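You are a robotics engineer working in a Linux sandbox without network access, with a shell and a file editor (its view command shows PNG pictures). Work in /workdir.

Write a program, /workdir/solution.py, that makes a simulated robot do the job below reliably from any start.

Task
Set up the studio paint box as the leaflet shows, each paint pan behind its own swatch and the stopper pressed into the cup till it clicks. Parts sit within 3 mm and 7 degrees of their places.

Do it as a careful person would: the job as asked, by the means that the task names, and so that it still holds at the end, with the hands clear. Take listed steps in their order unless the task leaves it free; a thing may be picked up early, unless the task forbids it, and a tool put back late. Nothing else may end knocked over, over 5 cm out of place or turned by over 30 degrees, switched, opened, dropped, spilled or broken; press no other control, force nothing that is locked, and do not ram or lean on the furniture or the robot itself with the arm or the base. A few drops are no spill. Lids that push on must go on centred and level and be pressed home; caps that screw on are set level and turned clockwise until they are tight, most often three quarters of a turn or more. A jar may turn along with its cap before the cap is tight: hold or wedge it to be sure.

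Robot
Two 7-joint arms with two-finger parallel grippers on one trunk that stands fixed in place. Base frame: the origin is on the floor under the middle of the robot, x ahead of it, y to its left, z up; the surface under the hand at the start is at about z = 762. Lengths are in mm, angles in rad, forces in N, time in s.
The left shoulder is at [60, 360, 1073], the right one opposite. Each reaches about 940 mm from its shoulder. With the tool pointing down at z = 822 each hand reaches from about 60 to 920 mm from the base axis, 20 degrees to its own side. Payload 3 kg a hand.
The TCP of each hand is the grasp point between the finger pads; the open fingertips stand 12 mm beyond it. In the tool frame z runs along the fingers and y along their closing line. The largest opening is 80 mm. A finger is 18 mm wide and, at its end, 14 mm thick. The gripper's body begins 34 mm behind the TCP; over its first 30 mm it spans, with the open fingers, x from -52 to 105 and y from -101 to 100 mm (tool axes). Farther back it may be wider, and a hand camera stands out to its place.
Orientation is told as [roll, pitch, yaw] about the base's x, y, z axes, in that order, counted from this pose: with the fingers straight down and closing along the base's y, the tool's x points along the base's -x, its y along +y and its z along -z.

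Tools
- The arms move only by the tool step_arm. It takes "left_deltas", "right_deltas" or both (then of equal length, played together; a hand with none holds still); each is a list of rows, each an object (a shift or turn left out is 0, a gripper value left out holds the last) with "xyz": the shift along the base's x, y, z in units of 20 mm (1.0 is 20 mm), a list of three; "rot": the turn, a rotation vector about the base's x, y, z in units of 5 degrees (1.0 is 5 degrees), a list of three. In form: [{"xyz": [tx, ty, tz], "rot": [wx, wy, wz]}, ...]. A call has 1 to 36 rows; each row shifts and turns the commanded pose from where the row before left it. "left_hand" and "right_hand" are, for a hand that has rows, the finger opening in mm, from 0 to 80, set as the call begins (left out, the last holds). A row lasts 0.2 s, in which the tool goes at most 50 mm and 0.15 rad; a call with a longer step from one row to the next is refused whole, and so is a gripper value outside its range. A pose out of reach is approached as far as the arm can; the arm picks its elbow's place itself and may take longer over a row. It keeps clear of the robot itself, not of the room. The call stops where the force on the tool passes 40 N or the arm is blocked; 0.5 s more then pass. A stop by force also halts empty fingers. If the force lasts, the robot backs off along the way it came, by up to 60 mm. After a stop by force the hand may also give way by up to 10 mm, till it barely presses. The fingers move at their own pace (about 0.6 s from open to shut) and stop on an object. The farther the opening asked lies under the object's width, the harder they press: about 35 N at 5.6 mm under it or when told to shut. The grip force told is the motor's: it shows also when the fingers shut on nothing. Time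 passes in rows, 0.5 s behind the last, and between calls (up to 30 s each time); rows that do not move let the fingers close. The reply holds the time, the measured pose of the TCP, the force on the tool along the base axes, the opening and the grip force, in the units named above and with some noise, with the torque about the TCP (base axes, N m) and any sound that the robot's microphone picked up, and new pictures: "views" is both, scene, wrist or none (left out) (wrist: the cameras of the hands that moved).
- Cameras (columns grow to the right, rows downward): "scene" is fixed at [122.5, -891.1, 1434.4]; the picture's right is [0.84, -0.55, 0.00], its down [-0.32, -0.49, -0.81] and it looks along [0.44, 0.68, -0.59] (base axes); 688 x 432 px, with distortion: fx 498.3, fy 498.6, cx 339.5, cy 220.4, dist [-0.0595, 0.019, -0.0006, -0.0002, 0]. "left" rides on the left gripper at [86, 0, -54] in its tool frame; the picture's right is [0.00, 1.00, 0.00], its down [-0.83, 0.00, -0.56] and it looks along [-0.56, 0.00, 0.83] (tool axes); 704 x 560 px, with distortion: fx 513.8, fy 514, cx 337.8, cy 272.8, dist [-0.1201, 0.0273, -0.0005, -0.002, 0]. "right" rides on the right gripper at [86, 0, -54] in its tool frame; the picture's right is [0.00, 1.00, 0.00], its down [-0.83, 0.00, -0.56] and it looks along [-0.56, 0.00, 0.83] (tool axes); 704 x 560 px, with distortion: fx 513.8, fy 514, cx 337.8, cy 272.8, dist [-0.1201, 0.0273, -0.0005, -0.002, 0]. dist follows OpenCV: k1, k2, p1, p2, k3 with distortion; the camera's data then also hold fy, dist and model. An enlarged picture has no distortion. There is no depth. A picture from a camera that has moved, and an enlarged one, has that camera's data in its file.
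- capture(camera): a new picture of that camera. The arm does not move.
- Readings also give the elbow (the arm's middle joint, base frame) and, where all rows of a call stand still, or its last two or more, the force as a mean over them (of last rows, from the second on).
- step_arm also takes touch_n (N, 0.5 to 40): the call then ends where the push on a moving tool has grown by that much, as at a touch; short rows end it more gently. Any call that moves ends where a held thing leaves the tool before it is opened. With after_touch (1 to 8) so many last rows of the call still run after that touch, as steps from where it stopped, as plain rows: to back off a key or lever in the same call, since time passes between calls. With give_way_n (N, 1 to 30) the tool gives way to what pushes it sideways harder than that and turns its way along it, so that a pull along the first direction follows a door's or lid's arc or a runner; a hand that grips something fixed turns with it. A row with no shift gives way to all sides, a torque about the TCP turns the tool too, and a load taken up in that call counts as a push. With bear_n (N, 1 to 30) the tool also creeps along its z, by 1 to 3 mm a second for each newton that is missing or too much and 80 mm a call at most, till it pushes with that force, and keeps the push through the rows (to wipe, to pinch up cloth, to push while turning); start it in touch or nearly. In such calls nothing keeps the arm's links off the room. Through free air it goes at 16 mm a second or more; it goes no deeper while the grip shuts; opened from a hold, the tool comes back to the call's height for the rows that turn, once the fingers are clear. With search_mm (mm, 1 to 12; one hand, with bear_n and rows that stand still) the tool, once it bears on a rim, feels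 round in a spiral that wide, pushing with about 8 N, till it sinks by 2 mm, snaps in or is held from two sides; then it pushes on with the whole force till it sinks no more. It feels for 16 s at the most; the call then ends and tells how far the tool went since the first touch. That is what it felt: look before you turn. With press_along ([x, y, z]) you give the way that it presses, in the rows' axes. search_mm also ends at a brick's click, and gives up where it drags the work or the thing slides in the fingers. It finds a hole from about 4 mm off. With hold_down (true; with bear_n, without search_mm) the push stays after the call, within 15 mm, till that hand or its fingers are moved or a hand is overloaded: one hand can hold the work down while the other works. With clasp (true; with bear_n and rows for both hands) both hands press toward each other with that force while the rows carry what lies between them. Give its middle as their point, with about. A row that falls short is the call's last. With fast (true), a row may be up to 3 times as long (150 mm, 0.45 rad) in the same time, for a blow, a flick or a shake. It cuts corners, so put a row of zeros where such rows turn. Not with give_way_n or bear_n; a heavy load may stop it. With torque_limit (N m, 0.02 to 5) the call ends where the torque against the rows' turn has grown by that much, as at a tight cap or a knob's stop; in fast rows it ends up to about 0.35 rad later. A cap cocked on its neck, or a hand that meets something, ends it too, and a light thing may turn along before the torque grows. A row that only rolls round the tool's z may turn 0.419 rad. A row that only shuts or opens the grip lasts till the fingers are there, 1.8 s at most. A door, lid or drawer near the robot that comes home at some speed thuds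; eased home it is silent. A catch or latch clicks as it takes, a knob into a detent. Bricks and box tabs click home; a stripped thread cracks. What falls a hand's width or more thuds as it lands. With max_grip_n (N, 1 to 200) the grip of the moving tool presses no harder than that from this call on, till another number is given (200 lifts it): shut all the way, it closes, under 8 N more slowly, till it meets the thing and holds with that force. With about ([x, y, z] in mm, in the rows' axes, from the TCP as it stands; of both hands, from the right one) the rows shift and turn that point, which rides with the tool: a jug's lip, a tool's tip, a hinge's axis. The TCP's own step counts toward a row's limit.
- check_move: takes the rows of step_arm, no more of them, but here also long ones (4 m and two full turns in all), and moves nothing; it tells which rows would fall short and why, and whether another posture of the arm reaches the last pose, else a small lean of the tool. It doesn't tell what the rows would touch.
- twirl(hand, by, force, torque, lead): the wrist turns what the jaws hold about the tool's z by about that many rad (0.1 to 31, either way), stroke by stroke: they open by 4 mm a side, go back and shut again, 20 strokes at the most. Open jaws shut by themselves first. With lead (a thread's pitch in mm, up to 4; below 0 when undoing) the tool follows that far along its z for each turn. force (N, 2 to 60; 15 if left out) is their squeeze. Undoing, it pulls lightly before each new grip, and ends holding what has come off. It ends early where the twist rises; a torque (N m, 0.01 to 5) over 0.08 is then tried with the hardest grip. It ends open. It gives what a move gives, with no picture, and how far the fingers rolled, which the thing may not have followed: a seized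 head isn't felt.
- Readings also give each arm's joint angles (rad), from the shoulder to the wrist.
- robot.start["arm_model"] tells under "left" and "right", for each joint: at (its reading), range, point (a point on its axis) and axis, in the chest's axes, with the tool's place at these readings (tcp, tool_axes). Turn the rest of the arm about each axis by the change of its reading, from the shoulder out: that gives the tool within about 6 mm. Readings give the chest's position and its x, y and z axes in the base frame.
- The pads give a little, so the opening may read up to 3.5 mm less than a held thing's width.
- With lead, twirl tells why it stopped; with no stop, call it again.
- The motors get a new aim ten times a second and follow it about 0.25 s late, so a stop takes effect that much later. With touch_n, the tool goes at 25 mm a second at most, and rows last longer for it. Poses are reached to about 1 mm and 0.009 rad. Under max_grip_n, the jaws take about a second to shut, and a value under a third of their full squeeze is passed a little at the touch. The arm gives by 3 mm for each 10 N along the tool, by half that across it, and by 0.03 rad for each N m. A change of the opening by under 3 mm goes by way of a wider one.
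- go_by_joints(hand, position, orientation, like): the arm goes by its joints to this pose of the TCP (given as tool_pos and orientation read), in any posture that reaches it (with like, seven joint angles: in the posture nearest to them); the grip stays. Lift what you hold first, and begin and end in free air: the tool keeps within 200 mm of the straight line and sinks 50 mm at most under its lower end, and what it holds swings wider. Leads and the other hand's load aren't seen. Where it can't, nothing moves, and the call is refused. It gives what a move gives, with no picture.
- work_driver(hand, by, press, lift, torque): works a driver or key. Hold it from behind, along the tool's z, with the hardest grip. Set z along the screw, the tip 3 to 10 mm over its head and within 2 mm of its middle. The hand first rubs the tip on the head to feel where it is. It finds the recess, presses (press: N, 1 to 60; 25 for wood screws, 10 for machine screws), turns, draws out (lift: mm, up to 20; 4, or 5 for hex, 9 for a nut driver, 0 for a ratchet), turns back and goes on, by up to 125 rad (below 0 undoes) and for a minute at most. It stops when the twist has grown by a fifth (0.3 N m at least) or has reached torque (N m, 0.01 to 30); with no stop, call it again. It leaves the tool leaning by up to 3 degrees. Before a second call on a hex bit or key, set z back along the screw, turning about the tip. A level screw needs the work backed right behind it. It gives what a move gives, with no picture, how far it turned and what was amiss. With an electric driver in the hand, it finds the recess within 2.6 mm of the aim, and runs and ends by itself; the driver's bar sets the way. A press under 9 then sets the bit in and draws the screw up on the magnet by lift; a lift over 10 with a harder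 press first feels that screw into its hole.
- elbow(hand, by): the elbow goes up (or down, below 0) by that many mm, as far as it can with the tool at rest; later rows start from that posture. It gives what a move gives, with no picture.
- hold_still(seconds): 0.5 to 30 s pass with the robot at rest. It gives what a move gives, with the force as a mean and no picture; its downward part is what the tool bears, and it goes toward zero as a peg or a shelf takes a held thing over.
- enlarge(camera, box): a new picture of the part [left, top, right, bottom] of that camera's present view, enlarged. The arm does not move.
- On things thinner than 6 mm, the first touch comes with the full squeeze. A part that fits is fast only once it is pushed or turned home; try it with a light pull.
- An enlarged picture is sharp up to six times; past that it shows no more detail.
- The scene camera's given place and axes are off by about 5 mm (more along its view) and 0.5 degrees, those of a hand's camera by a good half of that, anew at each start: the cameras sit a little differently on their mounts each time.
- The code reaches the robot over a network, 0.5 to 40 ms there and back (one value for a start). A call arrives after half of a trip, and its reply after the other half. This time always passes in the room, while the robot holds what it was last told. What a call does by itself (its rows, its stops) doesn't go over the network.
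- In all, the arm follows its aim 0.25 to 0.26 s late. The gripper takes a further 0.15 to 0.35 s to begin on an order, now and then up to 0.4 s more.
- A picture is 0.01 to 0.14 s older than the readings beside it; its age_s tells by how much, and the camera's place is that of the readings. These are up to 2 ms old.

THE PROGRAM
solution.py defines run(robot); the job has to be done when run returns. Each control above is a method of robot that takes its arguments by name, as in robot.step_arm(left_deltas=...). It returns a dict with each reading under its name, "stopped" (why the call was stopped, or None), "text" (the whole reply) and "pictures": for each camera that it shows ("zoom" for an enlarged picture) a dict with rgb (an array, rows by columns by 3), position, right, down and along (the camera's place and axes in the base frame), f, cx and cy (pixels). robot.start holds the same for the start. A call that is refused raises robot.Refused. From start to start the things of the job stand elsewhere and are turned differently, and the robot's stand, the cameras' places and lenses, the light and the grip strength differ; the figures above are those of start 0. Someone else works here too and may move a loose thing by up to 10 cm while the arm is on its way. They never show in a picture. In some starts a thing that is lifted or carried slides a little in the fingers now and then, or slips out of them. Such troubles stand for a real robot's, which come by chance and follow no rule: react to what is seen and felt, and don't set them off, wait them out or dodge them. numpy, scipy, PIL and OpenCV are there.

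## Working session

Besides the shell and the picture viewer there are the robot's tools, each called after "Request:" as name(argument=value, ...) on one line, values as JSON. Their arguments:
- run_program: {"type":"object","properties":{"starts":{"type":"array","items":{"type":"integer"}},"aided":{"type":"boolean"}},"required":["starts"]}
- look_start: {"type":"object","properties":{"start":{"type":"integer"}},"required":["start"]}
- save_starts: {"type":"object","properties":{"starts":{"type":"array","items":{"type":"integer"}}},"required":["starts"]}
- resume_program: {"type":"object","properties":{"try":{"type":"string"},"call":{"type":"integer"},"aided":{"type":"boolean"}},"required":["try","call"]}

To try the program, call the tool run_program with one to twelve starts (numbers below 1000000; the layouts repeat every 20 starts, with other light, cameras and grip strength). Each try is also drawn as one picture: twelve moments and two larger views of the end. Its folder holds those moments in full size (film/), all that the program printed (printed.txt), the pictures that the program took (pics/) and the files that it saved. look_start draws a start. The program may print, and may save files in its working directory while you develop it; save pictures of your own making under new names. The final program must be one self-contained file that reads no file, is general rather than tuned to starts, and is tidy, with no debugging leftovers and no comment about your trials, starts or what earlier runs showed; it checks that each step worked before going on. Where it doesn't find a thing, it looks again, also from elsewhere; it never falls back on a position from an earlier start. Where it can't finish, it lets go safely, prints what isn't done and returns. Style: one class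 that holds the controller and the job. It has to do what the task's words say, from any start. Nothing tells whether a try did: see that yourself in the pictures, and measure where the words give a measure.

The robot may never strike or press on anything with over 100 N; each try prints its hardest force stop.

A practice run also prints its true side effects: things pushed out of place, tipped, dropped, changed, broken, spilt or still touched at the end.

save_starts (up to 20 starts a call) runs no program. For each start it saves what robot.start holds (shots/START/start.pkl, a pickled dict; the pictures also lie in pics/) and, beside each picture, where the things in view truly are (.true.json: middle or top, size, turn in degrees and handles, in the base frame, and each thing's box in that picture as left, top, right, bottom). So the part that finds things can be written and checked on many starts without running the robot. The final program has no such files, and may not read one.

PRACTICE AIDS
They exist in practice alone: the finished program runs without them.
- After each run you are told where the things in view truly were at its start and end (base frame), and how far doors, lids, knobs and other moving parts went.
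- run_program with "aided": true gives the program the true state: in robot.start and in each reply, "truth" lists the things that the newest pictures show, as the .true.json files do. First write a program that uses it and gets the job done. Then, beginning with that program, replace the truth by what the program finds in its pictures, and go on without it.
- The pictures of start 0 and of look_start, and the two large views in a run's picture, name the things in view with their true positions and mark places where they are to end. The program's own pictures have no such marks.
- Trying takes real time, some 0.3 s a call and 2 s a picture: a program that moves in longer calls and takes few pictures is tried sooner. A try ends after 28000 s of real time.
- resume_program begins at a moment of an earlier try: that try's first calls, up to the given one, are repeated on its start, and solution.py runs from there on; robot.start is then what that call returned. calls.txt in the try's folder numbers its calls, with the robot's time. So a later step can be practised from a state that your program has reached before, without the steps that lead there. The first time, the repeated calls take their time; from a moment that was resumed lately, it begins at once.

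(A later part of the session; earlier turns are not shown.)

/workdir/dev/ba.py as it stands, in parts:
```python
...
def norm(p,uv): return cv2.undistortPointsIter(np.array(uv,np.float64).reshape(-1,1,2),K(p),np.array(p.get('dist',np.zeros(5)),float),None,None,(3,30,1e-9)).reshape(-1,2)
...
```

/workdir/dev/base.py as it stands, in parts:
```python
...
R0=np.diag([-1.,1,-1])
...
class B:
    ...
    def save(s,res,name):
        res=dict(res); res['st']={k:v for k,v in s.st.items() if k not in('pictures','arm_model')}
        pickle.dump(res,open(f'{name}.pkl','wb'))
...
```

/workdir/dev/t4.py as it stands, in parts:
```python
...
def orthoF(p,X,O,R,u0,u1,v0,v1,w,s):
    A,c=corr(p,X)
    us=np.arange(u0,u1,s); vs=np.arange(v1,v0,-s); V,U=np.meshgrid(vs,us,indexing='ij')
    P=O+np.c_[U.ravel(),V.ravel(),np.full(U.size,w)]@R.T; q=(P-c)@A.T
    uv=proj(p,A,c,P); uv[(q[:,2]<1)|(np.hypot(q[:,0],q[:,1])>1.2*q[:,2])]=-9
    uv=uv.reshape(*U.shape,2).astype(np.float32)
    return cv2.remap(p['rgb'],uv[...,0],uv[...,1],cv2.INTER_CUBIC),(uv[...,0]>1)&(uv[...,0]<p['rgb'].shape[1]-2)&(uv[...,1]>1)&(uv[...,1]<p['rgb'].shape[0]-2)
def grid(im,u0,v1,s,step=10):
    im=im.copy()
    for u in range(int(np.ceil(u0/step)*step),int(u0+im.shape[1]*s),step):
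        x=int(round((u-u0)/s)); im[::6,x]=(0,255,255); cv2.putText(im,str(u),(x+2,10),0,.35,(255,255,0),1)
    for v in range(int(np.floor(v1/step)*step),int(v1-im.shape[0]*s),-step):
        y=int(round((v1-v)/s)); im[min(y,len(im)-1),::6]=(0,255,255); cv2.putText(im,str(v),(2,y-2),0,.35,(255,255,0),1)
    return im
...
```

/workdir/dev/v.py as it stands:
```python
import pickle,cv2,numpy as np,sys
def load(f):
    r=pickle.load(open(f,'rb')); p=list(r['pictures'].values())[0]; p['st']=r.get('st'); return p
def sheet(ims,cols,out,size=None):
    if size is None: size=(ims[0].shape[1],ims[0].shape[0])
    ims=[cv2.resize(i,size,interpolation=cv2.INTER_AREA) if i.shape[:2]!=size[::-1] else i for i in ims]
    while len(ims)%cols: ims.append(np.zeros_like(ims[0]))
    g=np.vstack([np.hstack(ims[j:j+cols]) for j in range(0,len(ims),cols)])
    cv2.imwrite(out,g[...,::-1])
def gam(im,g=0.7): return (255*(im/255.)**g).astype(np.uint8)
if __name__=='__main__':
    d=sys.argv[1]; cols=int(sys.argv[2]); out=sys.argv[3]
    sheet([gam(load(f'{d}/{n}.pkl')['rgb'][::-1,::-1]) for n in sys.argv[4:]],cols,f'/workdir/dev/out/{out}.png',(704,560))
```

```bash
cd /workdir; cat > dev/t7.py <<'EOF'
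from t4 import *
from scipy.ndimage import gaussian_filter1d
from scipy.signal import find_peaks
x=np.load('out/box0.npy'); O=x[:3]; R=Rot.from_euler('xyz',x[3:6]).as_matrix()
def prof(im,ok,axis,lo,hi,th=1.2):
    im=im.astype(np.float32)
    if axis=='u':
        a,b=int((100-hi)*10),int((100-lo)*10); p=im[a:b].mean(0); k=ok[a:b].all(0); co=-150+np.arange(len(p))*.1
    else:
        a,b=int((lo+150)*10),int((hi+150)*10); p=im[:,a:b].mean(1); k=ok[:,a:b].all(1); co=100-np.arange(len(p))*.1
    d=gaussian_filter1d(p,1.5,axis=0,order=1); m=np.linalg.norm(d,axis=1); k=cv2.erode(k.astype(np.uint8)[None],np.ones((1,15)))[0]>0
    pk,_=find_peaks(m*k,height=th,prominence=th*.6)
    return ' '.join(f"{co[i]:.1f}{'+' if d[i].sum()*(1 if axis=='u' else -1)>0 else '-'}" for i in pk)
for n in ['calr0','calr2','calr8','calr4']:
    im,ok=orthoF(load(f'../runs/003_start0/{n}.pkl'),x[6:12],O,R,-150,150,-100,100,0,.1)
    print(n,'u back ',prof(im,ok,'u',8,28,.7)); print(n,'u v=50 ',prof(im,ok,'u',45,55,.5)); print(n,'v u=58 ',prof(im,ok,'v',56,60,.5))
for k in (0,2):
  for j in range(6):
    im,ok=orthoF(load(f'../runs/003_start0/boxz{k}_{j}.pkl'),x[6:12],O,R,-150,150,-100,100,0,.1)
    print(k,j,'u sw  ',prof(im,ok,'u',-14,-8,3))
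    print(k,j,'u back',prof(im,ok,'u',15,21)); print(k,j,'u front',prof(im,ok,'u',-55,-40))
    for u in (-118,-55,7,97): print(k,j,'  v at',u,prof(im,ok,'v',u-3,u+3))
EOF
cd dev; python3 t7.py | awk 'NF>5'
```

```text
calr0 u back  -141.7+ -137.4- -130.5- -129.5+ -128.5- -127.7+ -125.0+ -103.8- -102.6+ -101.7- -99.6- -98.8+ -97.4+ -94.9+ -72.6- -71.8+ -70.5- -69.6+ -68.8- -67.1+ -64.3+ -41.9- -40.7+ -39.7- -37.8- -36.7+ -33.7+ -9.9+ -8.7- -7.6+ -6.8- -5.8+ -2.9+ 20.3+ 22.3- 23.3+ 24.1- 25.0+ 25.9- 28.1+ 50.0- 51.1+ 75.6- 78.6+ 117.8+ 139.2- 146.0+
calr0 u v=50  -149.8- -149.0+ -142.6- -141.7+ -138.2- -136.5- -133.9+ 138.2+ 139.2- 142.7+ 143.8- 145.8+
calr0 v u=58  99.1+ 97.8- 96.9+ 89.0+ 88.1- 78.7+ 38.5- 37.2- 36.6+ 35.9- 35.2+ 1.7+ -1.0+ -10.4- -12.4- -15.8- -16.8+ -23.7- -26.3- -28.4+ -68.0+ -77.1+ -77.9- -79.2+ -79.8- -80.4+ -81.0- -81.6+ -87.6+ -88.7- -89.5+ -95.3- -96.6- -97.7- -99.7-
calr2 u back  -146.6+ -145.1- -141.6+ -139.5+ -134.8- -131.9- -130.2- -126.4- -125.2+ -122.7+ -103.3- -102.1+ -101.1- -99.3- -95.0+ -92.6+ -72.4- -71.2+ -70.3- -68.3- -65.9- -64.8+ -61.4+ -41.3- -40.4+ -39.3- -37.5- -34.6+ -32.4+ -10.4- -9.4+ -8.5- -6.4- -4.4+ -2.3+ 20.4- 21.6+ 22.4- 24.6- 25.6+ 28.4+ 51.5+ 75.7- 79.8+ 117.8+
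calr2 u v=50  -147.3- -144.4+ -142.8- -141.6+ -139.3+ -135.9- -134.8+ -133.2-
calr2 v u=58  99.7+ 94.7+ 91.8+ 88.9- 88.3+ 87.6- 38.4- 37.3+ 35.5+ 32.5+ 1.1+ -8.5- -11.2- -12.5- -15.6- -17.1+ -22.8- -24.9+ -27.1- -28.9+ -67.9+ -75.7- -77.0+ -78.4- -79.1+ -80.6+ -81.2- -81.8+ -87.4+ -88.4- -89.9+ -90.8- -92.0+ -93.6- -96.6-
calr8 u back  -149.2+ -146.7+ -141.6+ -130.5- -126.6+ -124.8+ -103.6+ -101.5- -99.6- -96.6+ -94.9+ -72.8+ -70.5- -68.7- -67.1- -64.8+ -41.7+ -39.7- -38.0- -36.8- -33.7+ -10.9+ -10.1- -8.7- -7.0- -5.9+ -4.5+ 19.1- 20.0+ 22.4- 23.9- 24.8+ 25.9+ 49.0- 50.9+ 75.1- 78.8+ 113.6- 117.4+ 138.8- 148.6+
calr8 u v=50  -149.5- -146.8+ -145.7- -144.1+ -141.6+ -136.3- -133.1+ 138.9- 149.6+
calr8 v u=58  99.7- 98.0+ 95.0+ 94.0- 92.8+ 91.0- 87.7- 38.1- 36.6+ -10.8- -23.3- -25.2+ -29.0+ -67.5+ -69.8+ -71.0+ -88.7- -93.7+ -94.4- -95.8- -97.7+ -99.7-
calr4 u back  -142.9- -141.8+ -140.2+ -137.6- -130.8- -128.6- -127.5+ -124.7+ -103.9- -102.7+ -101.7- -99.8- -98.3- -97.2+ -94.3+ -72.9- -71.8+ -70.8- -68.9- -66.9+ -64.3+ -41.9- -40.8+ -39.9- -37.9- -36.7+ -34.0+ -11.1- -9.9+ -8.9- -6.8- -5.5+ -3.8+ 21.1+ 22.0- 24.0- 25.1+ 27.0+ 50.0- 51.1+ 58.2- 75.3- 78.0+ 115.2- 117.8+ 121.2- 138.8- 141.7+ 142.9- 146.4+
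calr4 u v=50  -148.8+ -142.8- -141.8+ -140.2+ -137.6- -132.7+ 138.0+ 138.8- 139.7+ 143.0+ 144.1- 146.6+
calr4 v u=58  93.5- 92.8+ 88.0- 82.5+ 38.4- 35.8- 34.3- 19.4+ 0.9+ -0.9+ -2.5+ -10.6- -12.3- -15.6- -16.6+ -23.6- -25.9+ -28.0+ -67.8+ -77.2+ -87.6+ -88.6- -89.6+ -91.6-
0 0 u sw   -133.4+ -133.0- -130.3- -129.9+ -105.7- -105.3+ -99.2- -98.9+ -74.6- -74.2+ -68.1- -43.2+ -37.1- -36.7+
0 0 u back -132.2- -130.9- -128.8- -126.2+ -123.8+ -104.0- -102.6+ -102.0- -100.0- -98.7- -96.2+ -73.0- -71.7+ -71.1- -69.4+ -69.0- -68.2- -65.5+ -42.0+ -40.8+ -40.1- -38.0- -37.4- -35.1+ -32.9+
0 0 u front -137.6- -134.8- -132.1- -130.9- -129.4- -126.3+ -123.9+ -103.9- -102.5+ -102.0- -99.9- -98.4- -97.2- -96.3+ -93.5+ -73.0- -71.6+ -71.1- -70.2+ -69.8- -69.0- -68.3- -65.5+ -63.1+ -42.0- -40.7+ -40.2- -38.0- -37.3- -35.1+ -32.7+
0 0   v at -118 2.0+ -2.0+ -4.3- -4.7+ -5.0- -5.4+ -5.8- -16.3+ -16.6- -18.6+ -19.1- -22.3- -23.4+ -23.8- -25.1- -26.2+ -27.0+ -27.7- -28.3- -60.7+ -65.5+ -65.9- -68.0+ -68.4- -68.9+ -69.6+ -69.9-
0 0   v at -55 1.5+ -2.0+ -4.3- -4.7+ -5.0- -5.4+ -16.6- -17.0+ -18.5+ -19.1- -20.1+ -20.6- -21.9+ -22.4- -23.3+ -24.2+ -26.1+ -27.0+ -27.7- -28.3- -60.7+ -65.5+ -65.9- -68.4- -68.9+ -69.6+ -69.9-
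0 1 u sw   -43.2+ -37.1- -36.7+ -12.5- -12.1+ -6.0- 19.0+ 25.2- 50.1+ 53.2-
0 1 u front -42.1- -40.7+ -40.2- -38.1- -37.3- -35.1+ -32.7+ -13.4- -11.1+ -9.8+ -9.3- -7.0- -4.7+ -2.4+ 19.0+ 19.3- 19.9+ 21.1+ 21.7- 23.9- 25.9+ 28.0+ 49.3+ 49.6- 50.0+ 50.9+ 52.0+ 54.7-
0 1   v at -55 -60.5+ -65.4+ -65.8- -68.3- -68.8+ -69.5+ -69.8-
0 1   v at 7 2.0+ 0.5+ -1.9- -3.7+ -4.1- -5.3+ -16.1+ -16.4- -17.0+ -18.4+ -19.0- -20.0+ -20.4- -21.7+ -22.2- -22.8- -23.2+ -25.8+ -26.8+ -27.5- -60.5+ -65.4+ -65.8- -67.6- -68.3- -68.8+ -69.5+
0 2 u sw   25.1- 50.1+ 53.1- 139.0-
0 2 u front 21.8- 23.9- 25.8+ 28.0+ 49.3+ 49.6- 50.0+ 50.9+ 51.9+ 54.6- 63.8- 64.2+ 64.9+ 65.9+ 67.2+ 125.7+ 126.0- 129.1+ 130.0+ 138.9- 139.4+ 141.0+ 142.0-
0 2   v at 97 -0.1+ -1.1+ -3.6- -27.6+ -28.7+ -29.3- -31.4- -66.6+ -68.3+ -69.2+ -71.3+ -71.8-
0 3 u back -130.9- -129.0- -126.1+ -106.3- -104.0- -102.6+ -102.0- -100.0- -99.2- -95.9+ -93.6+ -73.0- -71.7+ -71.1- -69.0- -68.2- -65.7+ -63.2+ -42.0+ -40.8+ -40.2- -39.0- -38.1- -37.4- -35.1+ -32.6+
0 3   v at -118 94.9- 94.3+ 87.9- 38.3- 37.7+ 37.1+ 35.0- 34.6+
0 3   v at -55 91.8- 91.2+ 88.0- 37.7+ 37.1+ 35.0-
0 4 u back -44.4- -42.1- -40.8+ -40.2- -38.0- -37.4- -35.3+ -32.6+ -13.4- -11.1+ -9.9+ -9.2- -7.0- -4.8+ -2.6+ 17.2- 19.3- 19.9+ 21.0+ 21.8- 23.4+ 23.9- 26.1+ 27.2+ 28.0+ 47.7- 49.6- 50.9+ 52.0+
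0 4   v at 7 99.6+ 96.6+ 88.7- 88.2+ 86.2- 85.0- 84.5+ 80.8+ 79.4+ 78.9- 73.4+ 72.4+ 69.9+ 68.8- 67.7- 67.2+ 64.5- 64.1+ 61.2- 37.1+ 35.0- 2.0+
0 5 u back 26.4+ 27.3+ 28.1+ 47.7- 49.7- 51.0+ 52.0+ 75.1- 75.7+ 78.4+ 113.6- 115.2- 117.9+ 139.0- 141.1+
0 5   v at 97 96.1- 95.2+ 88.2- 39.2+ 34.8- 0.4+ -1.3+ -3.5-
2 0 u sw   -133.9- -133.5+ -130.5- -105.8- -105.4+ -99.7+ -99.3- -98.9+ -74.7- -74.3+ -68.2- -43.2+ -37.2- -36.8+
2 0 u back -132.2- -130.6- -123.8+ -121.5+ -103.6- -102.2+ -101.7- -99.7- -93.6+ -91.2+ -72.7- -71.3+ -70.8- -68.7- -63.6+ -41.8- -40.4+ -39.8- -37.8- -36.1- -33.1+
2 0 u front -136.4- -134.6- -132.1- -130.6- -123.7+ -121.5+ -103.6- -102.3+ -101.7- -99.7- -97.1- -93.5+ -91.2+ -72.7- -71.4+ -70.8- -69.8- -68.7- -66.3- -63.3+ -61.0+ -41.8- -40.5+ -39.9- -37.8- -36.1- -33.0+ -30.6+
2 0   v at -118 37.6+ 36.9+ 36.2+ 35.7- 2.8+ 0.3+ -2.0+ -4.5- -4.9+ -5.2- -5.6+ -5.9- -16.5+ -16.8- -18.8+ -19.3- -22.5- -23.6+ -24.0- -26.2+ -27.0- -59.9+ -64.0- -64.4+ -64.8- -65.9- -66.8- -68.2+ -68.7- -69.1+ -69.4- -69.8+ -70.2- -80.6+ -81.0- -81.4+ -82.2- -82.6+ -83.1- -85.1+ -85.6- -86.7-
2 0   v at -55 2.9+ -1.4+ -2.0+ -4.5- -4.9+ -5.2- -5.6+ -16.8- -17.3+ -18.7+ -19.3- -20.3+ -20.8- -22.1+ -22.6- -23.6+ -24.4- -24.8+ -26.2+ -27.0- -27.4+ -59.6+ -64.0- -64.4+ -64.8- -65.9- -66.9- -68.7- -69.1+ -69.4- -69.8+ -70.1- -80.6+ -81.0- -81.5+ -83.0+ -83.5- -84.0- -85.6+ -86.4-
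2 1 u sw   -43.2+ -37.5+ -37.1- -36.7+ -12.4- -12.1+ -5.9- 18.6- 19.0+ 25.1-
2 1 u back -41.7- -40.3+ -39.8- -37.7- -36.7- -33.0+ -10.7- -9.4+ -8.9- -6.7- -6.0- -2.7+ 20.2- 21.5+ 22.0- 23.8+ 24.2- 25.1- 27.9+ 48.9- 51.1+
2 1 u front -41.7- -40.4+ -39.8- -37.7- -36.1- -32.9+ -30.5+ -10.8- -9.5+ -8.9- -7.7- -6.8- -5.0- -2.6+ -0.2+ 20.2- 21.4+ 22.0- 23.3- 24.2- 25.2- 27.6+ 30.0+
2 1   v at 7 3.0+ -1.3+ -1.9+ -2.3- -3.9+ -4.4- -4.8+ -5.5+ -16.3+ -16.7- -17.3+ -18.6+ -19.2- -20.2+ -20.6- -21.9+ -22.4- -23.0- -23.4+ -26.0+ -26.9- -59.5+ -64.3+ -64.7- -65.8- -66.5- -67.8- -68.1+ -68.5- -69.2- -69.7+ -80.8- -82.3- -82.8+ -83.3- -83.8- -84.4+ -84.9- -86.1+ -86.6- -87.6+ -88.5-
2 2 u sw   50.1+ 53.1-
2 2 u back 48.7- 51.1+ 51.9+ 75.2- 77.6+ 80.3+ 117.9+
2 2 u front 48.7- 51.2+ 51.9+ 56.3- 64.1- 66.5+ 67.4+ 69.0+ 125.6-
2 2   v at 97 1.4+ -0.6+ -1.4+ -3.9- -28.8+ -31.3- -32.2- -65.7+ -68.3+ -70.5- -72.0- -88.6- -91.7+ -95.0-
2 3 u back -134.5- -132.1- -130.6- -124.1+ -121.7+ -103.6- -102.2+ -101.7- -99.6- -93.7+ -91.2+ -72.7- -71.3+ -70.7- -68.7- -63.5+ -41.7- -40.4+ -39.8- -37.7- -36.1- -33.5+
2 3   v at -118 97.7- 97.1+ 87.6- 37.6+ 36.9+ 36.2+ 35.7- 2.8+ -2.0+
2 3   v at -55 94.5- 93.9+ 87.6- 38.8- 37.7+ 36.9+ 36.1+ 35.7- 35.3+ 2.8+ -1.4+ -2.0+ -4.5- -4.9+ -5.2- -5.6+
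2 4 u back -41.7- -40.4+ -39.8- -37.7- -33.6+ -33.0+ -10.8- -9.4+ -8.9- -6.8- -5.7- -3.0+ 20.2- 21.4+ 22.0- 23.8+ 24.2- 25.1- 27.8+ 30.0+ 48.9- 51.0+
2 4   v at 7 91.3- 90.8+ 87.6- 83.4+ 78.8+ 77.5- 67.8+ 62.9- 60.7- 38.4+ 37.6+ 36.9+ 36.1+ 35.7- 2.9+ -2.0+ -4.5- -4.9+ -5.2- -5.6+ -6.0-
2 5 u back 47.6- 48.7- 51.2+ 52.0+ 75.2- 77.6+ 78.5+ 79.9+ 114.5- 117.9+
2 5   v at 97 98.5- 97.7+ 89.7+ 87.7- 38.8+ 35.4- 1.1+ -0.5+ -1.4+ -3.9-
```

```bash
cd /workdir; cat > dev/t8.py <<'EOF'
from t4 import *
p=load('../runs/003_start0/hand0.pkl'); st=p['st']; M=Rot.from_euler('xyz',st['right_orientation']).as_matrix()@R0; O=np.array(st['right_tool_pos'])+[-.8,.8,1.2]
R=np.c_[M[:,1],-M[:,2],-M[:,0]]
a=grid(gam(orthoF(p,XL,O,R,-120,120,-20,140,8,.25)[0]),-120,140,.25)
p=load('../runs/003_start0/hand1.pkl'); st=p['st']; M=Rot.from_euler('xyz',st['right_orientation']).as_matrix()@R0; O=np.array(st['right_tool_pos'])+[-.8,.8,1.2]
R=np.c_[M[:,0],-M[:,2],M[:,1]]
b=grid(gam(orthoF(p,XL,O,R,-120,120,-20,140,10,.25)[0]),-120,140,.25)
c=grid(gam(orthoF(p,XL,O,R,-60,60,-20,140,92,.25)[0]),-60,140,.25)
p=load('../runs/003_start0/handz0.pkl'); st=p['st']; M=Rot.from_euler('xyz',st['right_orientation']).as_matrix()@R0; O=np.array(st['right_tool_pos'])+[-.8,.8,1.2]
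R=np.c_[M[:,1],-M[:,2],-M[:,0]]
d=grid(gam(orthoF(p,XL,O,R,30,78,-20,44,4,.1)[0]),30,44,.1,5)
cv2.imwrite('out/a.png',np.vstack([np.hstack([a,d]),np.hstack([b,c])])[...,::-1])
EOF
cd dev; python3 t8.py
```

```text
(no output)
```

View /workdir/dev/out/a.png

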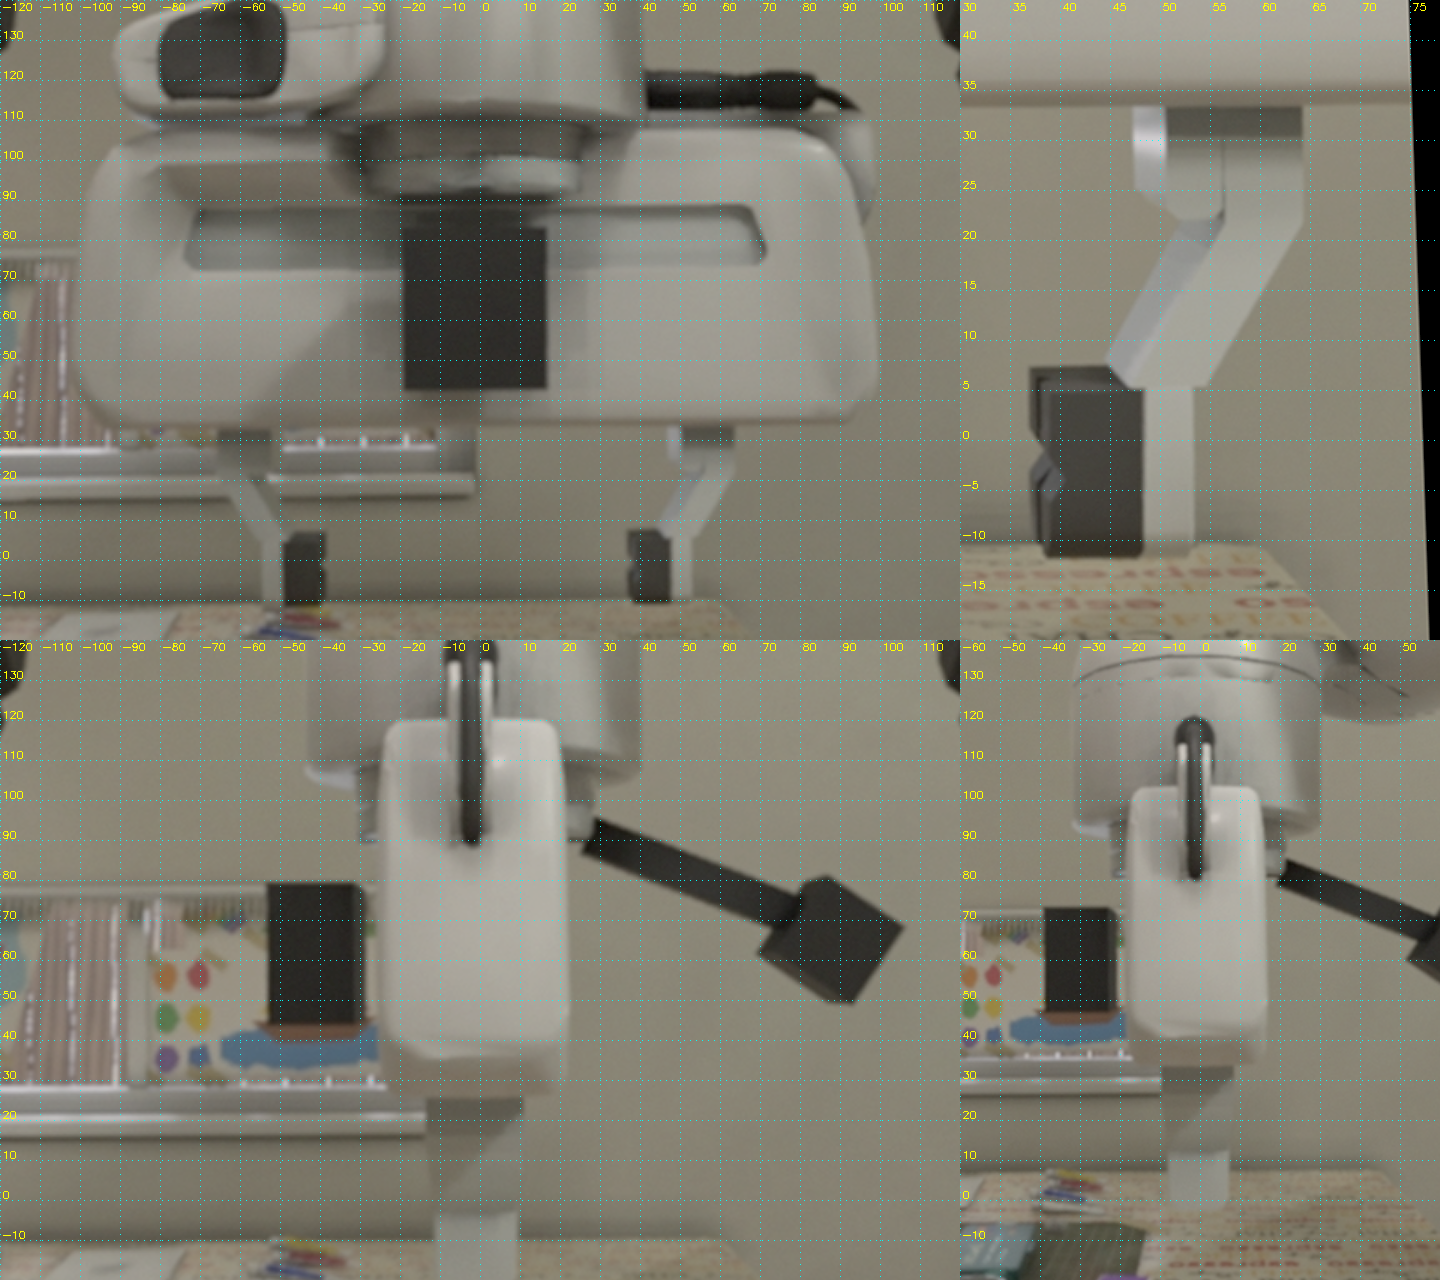

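```bash
cd /workdir; cat > dev/geo.py <<'EOF'
from types import SimpleNamespace as Record

import cv2
import numpy as np
from numpy.linalg import inv, norm
from scipy.spatial import ConvexHull
from scipy.spatial.transform import Rotation


# ---------------------------------------------------------------- geometry
# Poses are 4 x 4 matrices. Lengths are in mm; yaw, pitch and roll are in degrees.

def pose(xyz=(0, 0, 0), yaw=0.0, pitch=0.0, roll=0.0):
    T = np.eye(4)
    T[:3, :3] = Rotation.from_euler("ZYX", [yaw, pitch, roll], degrees=True).as_matrix()
    T[:3, 3] = xyz
    return T


def nudge(x):
    """The pose of a shift x[:3] with a rotation vector x[3:6]."""
    T = pose(x[:3])
    T[:3, :3] = cv2.Rodrigues(np.asarray(x[3:6], float))[0]
    return T


def gap(A, B):
    """Shift and rotation vector, along the base's axes, that lead from pose A to pose B."""
    return np.r_[B[:3, 3] - A[:3, 3], Rotation.from_matrix(B[:3, :3] @ A[:3, :3].T).as_rotvec()]


def advanced(T, x):
    """T after a shift and a turn about its own origin, both along the base's axes."""
    T = T.copy()
    T[:3, :3] = nudge(x)[:3, :3] @ T[:3, :3]
    T[:3, 3] += x[:3]
    return T


def raised(T, by):
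    return pose((0, 0, by)) @ T


def apply(T, points):
    return np.asarray(points, float) @ T[:3, :3].T + T[:3, 3]


def heading(T):
    return np.degrees(np.arctan2(T[1, 0], T[0, 0]))


def angle(a, b):
    return np.degrees(np.arccos(np.clip(a @ b / norm(a) / norm(b), -1, 1)))


def ring(a, b, r, z, at=(0, 0)):
    """Rectangle with half sides a and b and corner radius r at height z, anticlockwise."""
    steps = 1 if r == 0 else 3 if r < 6 else 10
    loop = []
    for k, (sx, sy) in enumerate(((1, 1), (-1, 1), (-1, -1), (1, -1))):
        t = (k + np.linspace(0, 1, steps + 1)) * np.pi / 2
        loop.append(np.c_[sx * (a - r) + r * np.cos(t) + at[0],
                          sy * (b - r) + r * np.sin(t) + at[1], np.full(len(t), z)])
    return np.vstack(loop)


def circle(r, z, at=(0, 0)):
    t = np.linspace(0, 2 * np.pi, 40 if r > 6 else 20, endpoint=False)
    return np.c_[r * np.cos(t) + at[0], r * np.sin(t) + at[1], np.full(len(t), z)]


def trace(loop, step=1.2):
    """Evenly spaced points along a closed loop, and the loop's direction at each."""
    sides = np.roll(loop, -1, 0) - loop
    lengths = norm(sides, axis=1)
    ends = np.cumsum(lengths)
    s = np.arange(step / 2, ends[-1], step)
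    k = np.searchsorted(ends, s)
    along = sides[k] / lengths[k, None]
    return loop[k] + along * (s - ends[k] + lengths[k])[:, None], along


def solid(*loops):
    """The convex body round some loops: its corners and its bounding planes."""
    points = np.vstack(loops)
    hull = ConvexHull(points)
    return Record(points=points[hull.vertices], planes=np.unique(hull.equations.round(4), axis=0))


def block(x, y, z):
    return solid([(a, b, c) for a in x for b in y for c in z])


def moved(solids, T):
    return [Record(points=apply(T, s.points), planes=s.planes @ inv(T)) for s in solids]


def outside(s, points):
    """How far each point lies outside a solid (below 0 within it)."""
    return (points @ s.planes[:, :3].T + s.planes[:, 3]).max(1)


def hidden(points, eye, solids, margin):
    """Which points a solid, grown by the margin, hides from the eye."""
    hid = np.zeros(len(points), bool)
    for s in solids:
        height = points @ s.planes[:, :3].T + s.planes[:, 3] - margin
        rate = (eye - points) @ s.planes[:, :3].T + 1e-9
        t = -height / rate
        hid |= np.where(rate < 0, t, 0).max(1).clip(0) < np.where(rate > 0, t, 1).min(1)
    return hid
EOF
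cat > dev/vis.py <<'EOF'


# ---------------------------------------------------------------- vision

def project(view, points, eye=None):
    """Pixel places of points of the base frame."""
    q = apply(inv(view.eye if eye is None else eye), points)
    depth = np.maximum(q[:, 2], 1.0)
    x, y = (q[:, 0] / depth).clip(-1.5, 1.5), (q[:, 1] / depth).clip(-1.5, 1.5)
    k1, k2, p1, p2, k3 = view.dist
    r = x * x + y * y
    gain = 1 + r * (k1 + r * (k2 + r * k3))
    return np.c_[x * gain + 2 * p1 * x * y + p2 * (r + 2 * x * x),
                 y * gain + 2 * p2 * x * y + p1 * (r + 2 * y * y)] * view.focal + view.centre


def sample(image, uv):
    uv = uv.astype(np.float32)
    return cv2.remap(image, uv[..., 0], uv[..., 1], cv2.INTER_LINEAR, borderMode=cv2.BORDER_REPLICATE)


def in_sight(view, uv):
    """Which pixel places lie in the picture and beside the fingers."""
    return cv2.remap(view.free, *uv.astype(np.float32).T[:, None], cv2.INTER_NEAREST)[0] > 0


def model_edges(shape, T, view, others):
    """The visible edge points of a shape in its own frame, their directions and their contrasts."""
    edges = [shape.marks]
    for s in shape.solids if shape.silhouette else []:
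        q = apply(inv(view.eye) @ T, s.points)
        corners = cv2.convexHull((q[:, :2] / q[:, 2:]).astype(np.float32), returnPoints=False)[:, 0]
        points, along = trace(s.points[corners])
        edges.append((points, along, np.zeros(len(points))))
    points, along, contrast = (np.concatenate(column) for column in zip(*edges))
    eye = view.eye[:3, 3]
    keep = in_sight(view, project(view, apply(T, points)))
    keep &= ~hidden(points, apply(inv(T), eye), shape.solids, -0.25)
    keep &= ~hidden(apply(T, points), eye, others, 0.3)
    return points[keep], along[keep], contrast[keep]


def find_edges(shape, T, view, others, reach):
    """For each visible edge point of a shape, the picture's best edge within reach mm of it."""
    points, along, contrast = model_edges(shape, T, view, others)
    if len(points) < 20:
        return None
    uv = project(view, apply(T, points))
    tangent = project(view, apply(T, points + 0.1 * along)) - uv
    tangent /= norm(tangent, axis=1, keepdims=True) + 1e-9
    normal = np.c_[-tangent[:, 1], tangent[:, 0]]
    scale = view.focal[0] / np.median(apply(inv(view.eye) @ T, points)[:, 2])
    span = max(reach * scale, 1.5)
    s = np.arange(-np.ceil(span) - 2, np.ceil(span) + 2.1, 0.5)
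    line = uv[:, None] + s[:, None] * normal[:, None]
    profile = np.mean([sample(view.rgb, line + k * tangent[:, None]) for k in (-1.5, 0, 1.5)], 0)
    slope, s = profile[:, 4:] - profile[:, :-4], s[2:-2]
    white = profile.min(2)
    strength = np.where(contrast[:, None] == 0, norm(slope, axis=2) / np.sqrt(3),
                        contrast[:, None] * (white[:, 4:] - white[:, :-4]))
    peak = (strength[:, 1:-1] >= strength[:, :-2]) & (strength[:, 1:-1] > strength[:, 2:])
    merit = np.sqrt(strength[:, 1:-1].clip(0)) * peak * np.exp(-0.5 * (s[1:-1] / span) ** 2)
    row, k = np.arange(len(uv)), merit.argmax(1) + 1
    before, top, after = (strength[row, k + i] for i in (-1, 0, 1))
    offset = s[k] + (0.25 * (before - after) / np.minimum(before - 2 * top + after, -1e-6)).clip(-0.5, 0.5)
    weight = (merit.max(1) > 0) * ((top - 2.0) / 8.0).clip(0, 1)
    return Record(points=points, uv=uv + offset[:, None] * normal, normal=normal, weight=weight,
                  scale=scale, contrast=contrast)


def misfit(edges, T, view, eye=None):
    """How far, in mm, the shape's edge points lie from the edges found for them."""
    return ((project(view, apply(T, edges.points), eye) - edges.uv) * edges.normal).sum(1) / edges.scale


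def solve(residual, weight, spread, soft, x):
    """Robust least squares; each unknown is expected within its spread of 0."""
    spread = np.asarray(spread, float)
    r = residual(x)
    J = np.array([(residual(x + step) - r) * 1e3 for step in np.diag(spread) * 1e-3]).T
    y = np.zeros(len(x))
    for _ in range(6):
        w = weight / (1 + ((r + J @ y) / soft) ** 2) / 0.5 ** 2
        y = np.linalg.solve(J.T @ (J * w[:, None]) + np.eye(len(x)), -J.T @ (w * r) - x / spread)
    return x + y * spread


def refine(shape, guess, view, others=(), spread=(8, 8, 8, 0.08, 0.08, 0.15), reaches=(3, 2, 1.2, 0.8, 0.6)):
    """Fit a shape's pose to the edges in a picture. Gives it and the share of edges that agree."""
    x = np.zeros(6)
    for reach in reaches:
        edges = find_edges(shape, guess @ nudge(x), view, others, reach)
        if edges is None:
            return guess, 0.0
        x = solve(lambda x: misfit(edges, guess @ nudge(x), view), edges.weight, spread, reach / 3, x)
    T = guess @ nudge(x)
    return T, float(np.mean((edges.weight > 0.1) & (abs(misfit(edges, T, view)) < max(0.4, 0.8 / edges.scale))))
EOF
cat > dev/t9.py <<'EOF'
import sys; sys.path.insert(0,'/workdir/dev')
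exec(open('/workdir/dev/geo.py').read()+open('/workdir/dev/vis.py').read())
from v import *
np.set_printoptions(suppress=True,linewidth=200,precision=2)
from scipy.optimize import least_squares
def mkview(p,fix=np.eye(4)):
    G=np.eye(4); A=np.array([p['right'],p['down'],p['along']],float).T; U,_,V=np.linalg.svd(A); G[:3,:3]=U@V; G[:3,3]=p['position']
    free=np.zeros(p['rgb'].shape[:2],np.uint8); free[5:-5,5:-5]=1
    if 'dist' in p: free[415:,:165]=0; free[415:,520:]=0
    return Record(rgb=cv2.GaussianBlur(p['rgb'].astype(np.float32),(0,0),.7),raw=p['rgb'],given=G,eye=G@fix,focal=np.array([p['f'],p.get('fy',p['f'])]),centre=np.array([p['cx'],p['cy']]),dist=np.array(p.get('dist',np.zeros(5)),float),free=free)
def marks(*L):
    o=[(*trace(l,1.2),c) for l,c in L]
    return (np.vstack([a for a,b,c in o]),np.vstack([b for a,b,c in o]),np.concatenate([np.full(len(a),c) for a,b,c in o]))
def draw(view,items,g=.7):
    im=gam(view.raw,g).copy()
    for shape,T in items:
        P,_,c=model_edges(shape,T,view,[])
        if len(P)==0: continue
        for (u,v),k in zip(project(view,apply(T,P)),c): cv2.circle(im,(int(round(u*16)),int(round(v*16))),12,(255,0,0) if k==0 else (255,255,0),-1,cv2.LINE_AA,4)
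    return im[::-1,::-1]
L=[]
for v in (18,-46):
    L.append((ring(93,9.5,0,.4,(-38.5,v-31.45)),-1))
    for i in range(6):
        if (v,i)!=(-46,5): L.append((ring(12.5,5.6,1,.4,(-116+31*i,v-28.65)),1))
BOX=Record(solids=[block((-140,140),(-88,88),(-25,0))],marks=marks(*L),silhouette=False)
if __name__=='__main__':
    ps=[load(f'../runs/003_start0/calr{i}.pkl') for i in range(11)]
    vs=[mkview(p) for p in ps]; T=pose((520,-186,786),-87,0,1.1)
    E=[]
    for v in vs:
        Ti,s=refine(BOX,T,v); E.append(find_edges(BOX,Ti,v,[],.6)); print(Ti[:3,3],np.degrees(gap(T,Ti)[3:]),round(s,2),np.median(abs(misfit(E[-1],Ti,v))))
    for sel in (range(11),[0,2,4,5,7,8],[1,3,6,9,10],[0,2,4,8]):
        x=np.zeros(12)
        for it in range(3):
            x=solve(lambda x:np.concatenate([misfit(E[i],T@nudge(x[:6]),vs[i],vs[i].given@nudge(x[6:])) for i in sel]),np.concatenate([E[i].weight for i in sel]),[10,10,10,.1,.1,.1,3,3,3,.006,.006,.006],1.0,x)
        print((T@nudge(x[:6]))[:3,3],np.degrees(x[3:6]),x[6:9],x[9:]*1e3, apply(inv(nudge(x[6:])),[0,40,93]))
        if len(sel)==11: np.save('out/fixr.npy',nudge(x[6:])); np.save('out/boxT.npy',T@nudge(x[:6]))
    fix=np.load('out/fixr.npy')
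    for p in ps:
        Ti,s=refine(BOX,T,mkview(p,fix)); print(apply(Ti,[-38,-40,0]),np.degrees(gap(T,Ti)[3:]),round(s,2))
EOF
cd dev; time python3 t9.py
```

```text
[ 517.74 -184.86  787.  ] [-0.08  0.47  0.24] 0.97 0.1336468182780145
[ 517.95 -185.48  787.24] [-0.35  0.19  0.23] 0.98 0.13287112280904537
[ 518.56 -186.2   786.82] [-0.39 -0.1   0.22] 0.99 0.13752238868437414
[ 519.65 -186.21  787.11] [-0.17 -0.38  0.19] 0.99 0.14126018223584225
[ 520.06 -185.49  787.38] [-0.07 -0.48  0.23] 0.98 0.14759822942703432
[ 518.76 -186.35  786.43] [-0.39 -0.22  0.2 ] 0.99 0.10239681988042854
[ 518.37 -185.74  786.76] [-0.48  0.02  0.21] 1.0 0.07331924771659101
[ 518.55 -183.74  786.83] [0.17 0.16 0.26] 0.99 0.14872304394011276
[ 517.78 -184.77  786.34] [-0.25  0.38  0.15] 0.98 0.11518848717968688
[ 518.27 -184.24  786.84] [0.05 0.4  0.25] 1.0 0.07278509761277024
[ 517.52 -184.81  785.85] [-0.3   0.29  0.11] 0.92 0.18369158937001057
[ 518.96 -185.18  785.92] [ 0.03  0.03 -0.34] [ 0.11 -1.27  1.2 ] [-7.5  -1.34 10.1 ] [ 0.42 40.58 92.11]
[ 518.91 -185.27  786.08] [-0.04  0.05 -0.5 ] [ 0.2 -0.9  0.9] [-6.48 -1.69 12.62] [ 0.47 40.3  92.36]
[ 519.08 -185.08  785.76] [ 0.02 -0.02 -0.27] [ 0.39 -1.15  1.43] [-6.96 -2.47  8.5 ] [ 0.19 40.51 91.85]
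[ 518.87 -185.14  786.2 ] [-0.06 -0.04 -0.03] [-0.66 -0.9   0.91] [-6.55  1.31  4.67] [ 0.73 40.3  92.36]
[ 477.16 -149.15  785.28] [-0.06  0.04 -0.34] 0.97
[ 477.31 -148.82  785.55] [ 0.01 -0.06 -0.35] 0.98
[ 477.12 -149.12  785.08] [ 0.04 -0.03 -0.36] 0.99
[ 477.38 -149.17  785.29] [ 0.12 -0.07 -0.4 ] 0.99
[ 477.29 -149.    785.45] [-0.02 -0.06 -0.36] 0.98
[ 477.26 -149.26  784.98] [ 0.04  0.04 -0.33] 0.99
[ 477.29 -149.01  785.25] [ 0.02  0.03 -0.32] 1.0
[ 477.27 -149.18  785.05] [-0.17 -0.12 -0.32] 0.99
[ 477.32 -148.99  785.02] [ 0.01 -0.05 -0.37] 0.98
[ 477.27 -148.92  785.23] [-0.02 -0.05 -0.31] 1.0
[ 477.34 -149.07  785.06] [ 0.09 -0.14 -0.33] 0.92
real	0m3.801s
user	0m3.716s
sys	0m0.240s
```

```bash
cd /workdir; cat > dev/t10.py <<'EOF'
from t9 import *
fixr=np.load('out/fixr.npy'); fixl=nudge([-0.06,0.11,2.82,-1.07e-3,4.97e-3,-5.59e-3])
def mk(parts,mk_): return Record(solids=[solid(*p) for p in parts],marks=marks(*mk_) if mk_ else (np.zeros((0,3)),np.zeros((0,3)),np.zeros(0)),silhouette=True)
def pan(g):
    a,b,r,h,ch,pa,pb,ph=g
    return [[ring(a-ch,b-ch,max(r-ch,.3),0),ring(a,b,r,ch),ring(a,b,r,h-.5),ring(a-.4,b-.4,r-.4,h),ring(pa,pb,1.5,ph)]],[(ring(pa,pb,1.5,ph),1)]
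def dish(g):
    a,b,r,h,ch,wa,wb,wc=g
    return [[ring(a-ch,b-ch,r-ch,0),ring(a,b,r,ch),ring(a,b,r,h)]],[(ring(wa,wb,5,h,(s*wc,0)),1) for s in (-1,1)]+[(ring(a,b,r,h),-1)]
def cup(g):
    r,h,ch,ri=g
    return [[circle(r-ch,0),circle(r,ch),circle(r,h)]],[(circle(ri,h),1),(circle(r,h),-1)]
def stop(g):
    rp,hp,rd,hd,rk,hk=g
    return [[circle(rp-1,0),circle(rp,1),circle(rp,hp)],[circle(rd,hp),circle(rd,hd-.7),circle(rd-.7,hd)],[circle(rk,hd),circle(rk,hk-1),circle(rk-1,hk)]],[]
def brush(g):
    r0,x1,r,x2,r2,x3,r3,x4,r4=g
    c=lambda r,x:circle(r,x)[:,[2,0,1]]
    return [[c(r0,-88),c(r,x1),c(r,x2)],[c(r2,x2),c(r3,x3)],[c(r3-.3,x3),c(r4,x4),c(.3,88)]],[]
def fitshape(fn,g,T,views,gs,ts):
    g=np.array(g,float); g0=g.copy(); x=np.zeros(6+len(g))
    for reach in (2.5,2,1.2,.8,.6,.5):
        g=g0+x[6:]; sh=mk(*fn(g)); E=[find_edges(sh,T@nudge(x[:6]),v,[],reach) for v in views]
        def allv(g):
            p,m=fn(g); return [l for q in p for l in q]+[l for l,c in m]
        # sensitivity: nearest vertex displacement
        V=np.vstack(allv(g)); dV=np.array([(np.vstack(allv(g+d))-V)/1e-3 for d in np.eye(len(g))*1e-3])
        Ws=[]
        for e in E:
            seg=[(o+i,o+(i+1)%len(l)) for l,o in zip(allv(g),np.cumsum([0]+[len(l) for l in allv(g)])) for i in range(len(l))]
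            offs=np.cumsum([0]+[len(l) for l in allv(g)]); ls=allv(g)
            for k in range(len(ls)-1):
                if len(ls[k])==len(ls[k+1]): seg+=[(offs[k]+i,offs[k+1]+i) for i in range(len(ls[k]))]
            seg=np.array(seg); A=V[seg[:,0]]; D=V[seg[:,1]]-A
            t=np.clip(((e.points[:,None]-A)*D).sum(2)/((D*D).sum(1)+1e-9),0,1); d=norm(e.points[:,None]-A-t[...,None]*D,axis=2); k=d.argmin(1); tt=t[np.arange(len(k)),k]
            Ws.append(dV[:,seg[k,0]]*(1-tt)[None,:,None]+dV[:,seg[k,1]]*tt[None,:,None])
        xg=x[6:].copy()
        def f(x):
            return np.concatenate([misfit(Record(**{**vars(e),'points':e.points+np.tensordot(x[6:]-xg,W,1)}),T@nudge(x[:6]),v) for e,v,W in zip(E,views,Ws)])
        x=solve(f,np.concatenate([e.weight for e in E]),np.r_[ts,gs],reach/3,x)
    print(fn.__name__,g0+x[6:],(T@nudge(x[:6]))[:3,3],np.degrees(x[3:6]),np.median(abs(f(x))))
    sh=mk(*fn(g0+x[6:])); return [draw(v,[(sh,T@nudge(x[:6]))]) for v in views]
V=lambda n,f=fixr:mkview(load(f'../runs/003_start0/{n}.pkl'),f)
ims=[]
flat=[5,5,5,.003,.003,.1]
ims+=fitshape(pan,[19,13,2,16.5,1,17.6,11.7,17],pose((508.5,-499.5,770.5),-1),[V('panz0'),V('panz1')],[1,1,1,1,1,1,1,1],flat)
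ims+=fitshape(dish,[32,21,4,18,1.2,12.5,16,14.5],pose((681,-548,767.5),55)@pose(pitch=0,roll=0),[V('dishz0'),V('dishz1')],[.5,.5,1,.5,.5,2,2,2],[5,5,5,.2,.2,.1])
sheet(ims,2,'out/a.png',(704,560)); ims=[]
ims+=fitshape(cup,[21,38,1,18.5],pose((601.5,-482.5,770.5)),[V('cupz0'),V('cupz1')],[1,1,1,1],flat)
ims+=fitshape(stop,[18,8,21,12,8,25],pose((600,-547.5,770.5)),[V('stopz0'),V('stopz1')],[2,2,2,2,2,3],[5,5,.3,.003,.003,.01])
sheet(ims,2,'out/b.png',(704,560)); ims=[]
ims+=fitshape(brush,[3,-80,4.5,42,4.3,64,3.5,71,3.7],pose((635,90,782.3),-90),[V('brush4a',fixl),V('brush4b',fixl),V('brush5a',fixl),V('brush5b',fixl)],[1,3,1,3,1,3,1,3,1],[5,5,5,.001,.03,.03])
sheet(ims,2,'out/c.png',(704,560))
EOF
cd dev; time python3 t10.py
```

```text
pan [18.84 12.    0.64 15.26  1.56 17.84 11.79 17.66] [ 508.26 -498.59  770.19] [ 0.07 -0.06 -0.07] 0.08921961292687974
dish [32.03 21.15  4.05 17.01  1.24 12.43 16.83 14.74] [ 679.99 -548.67  768.42] [6.58 4.25 0.01] 0.08427685560454502
cup [20.99 37.74  1.21 18.8 ] [ 601.36 -482.03  771.22] [ 0.07 -0.05 -1.42] 0.09685319948861493
stop [18.96  7.37 21.45 11.76  7.94 25.23] [ 600.99 -550.01  770.43] [ 0.01  0.03 -0.01] 0.05977546959192995
brush [  2.79 -80.37   4.38  40.3    4.52  61.9    3.67  68.79   3.68] [633.75  88.92 782.79] [-0.   -0.3   0.18] 0.08371869498274825
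real	0m4.840s
user	0m4.764s
sys	0m0.267s
```

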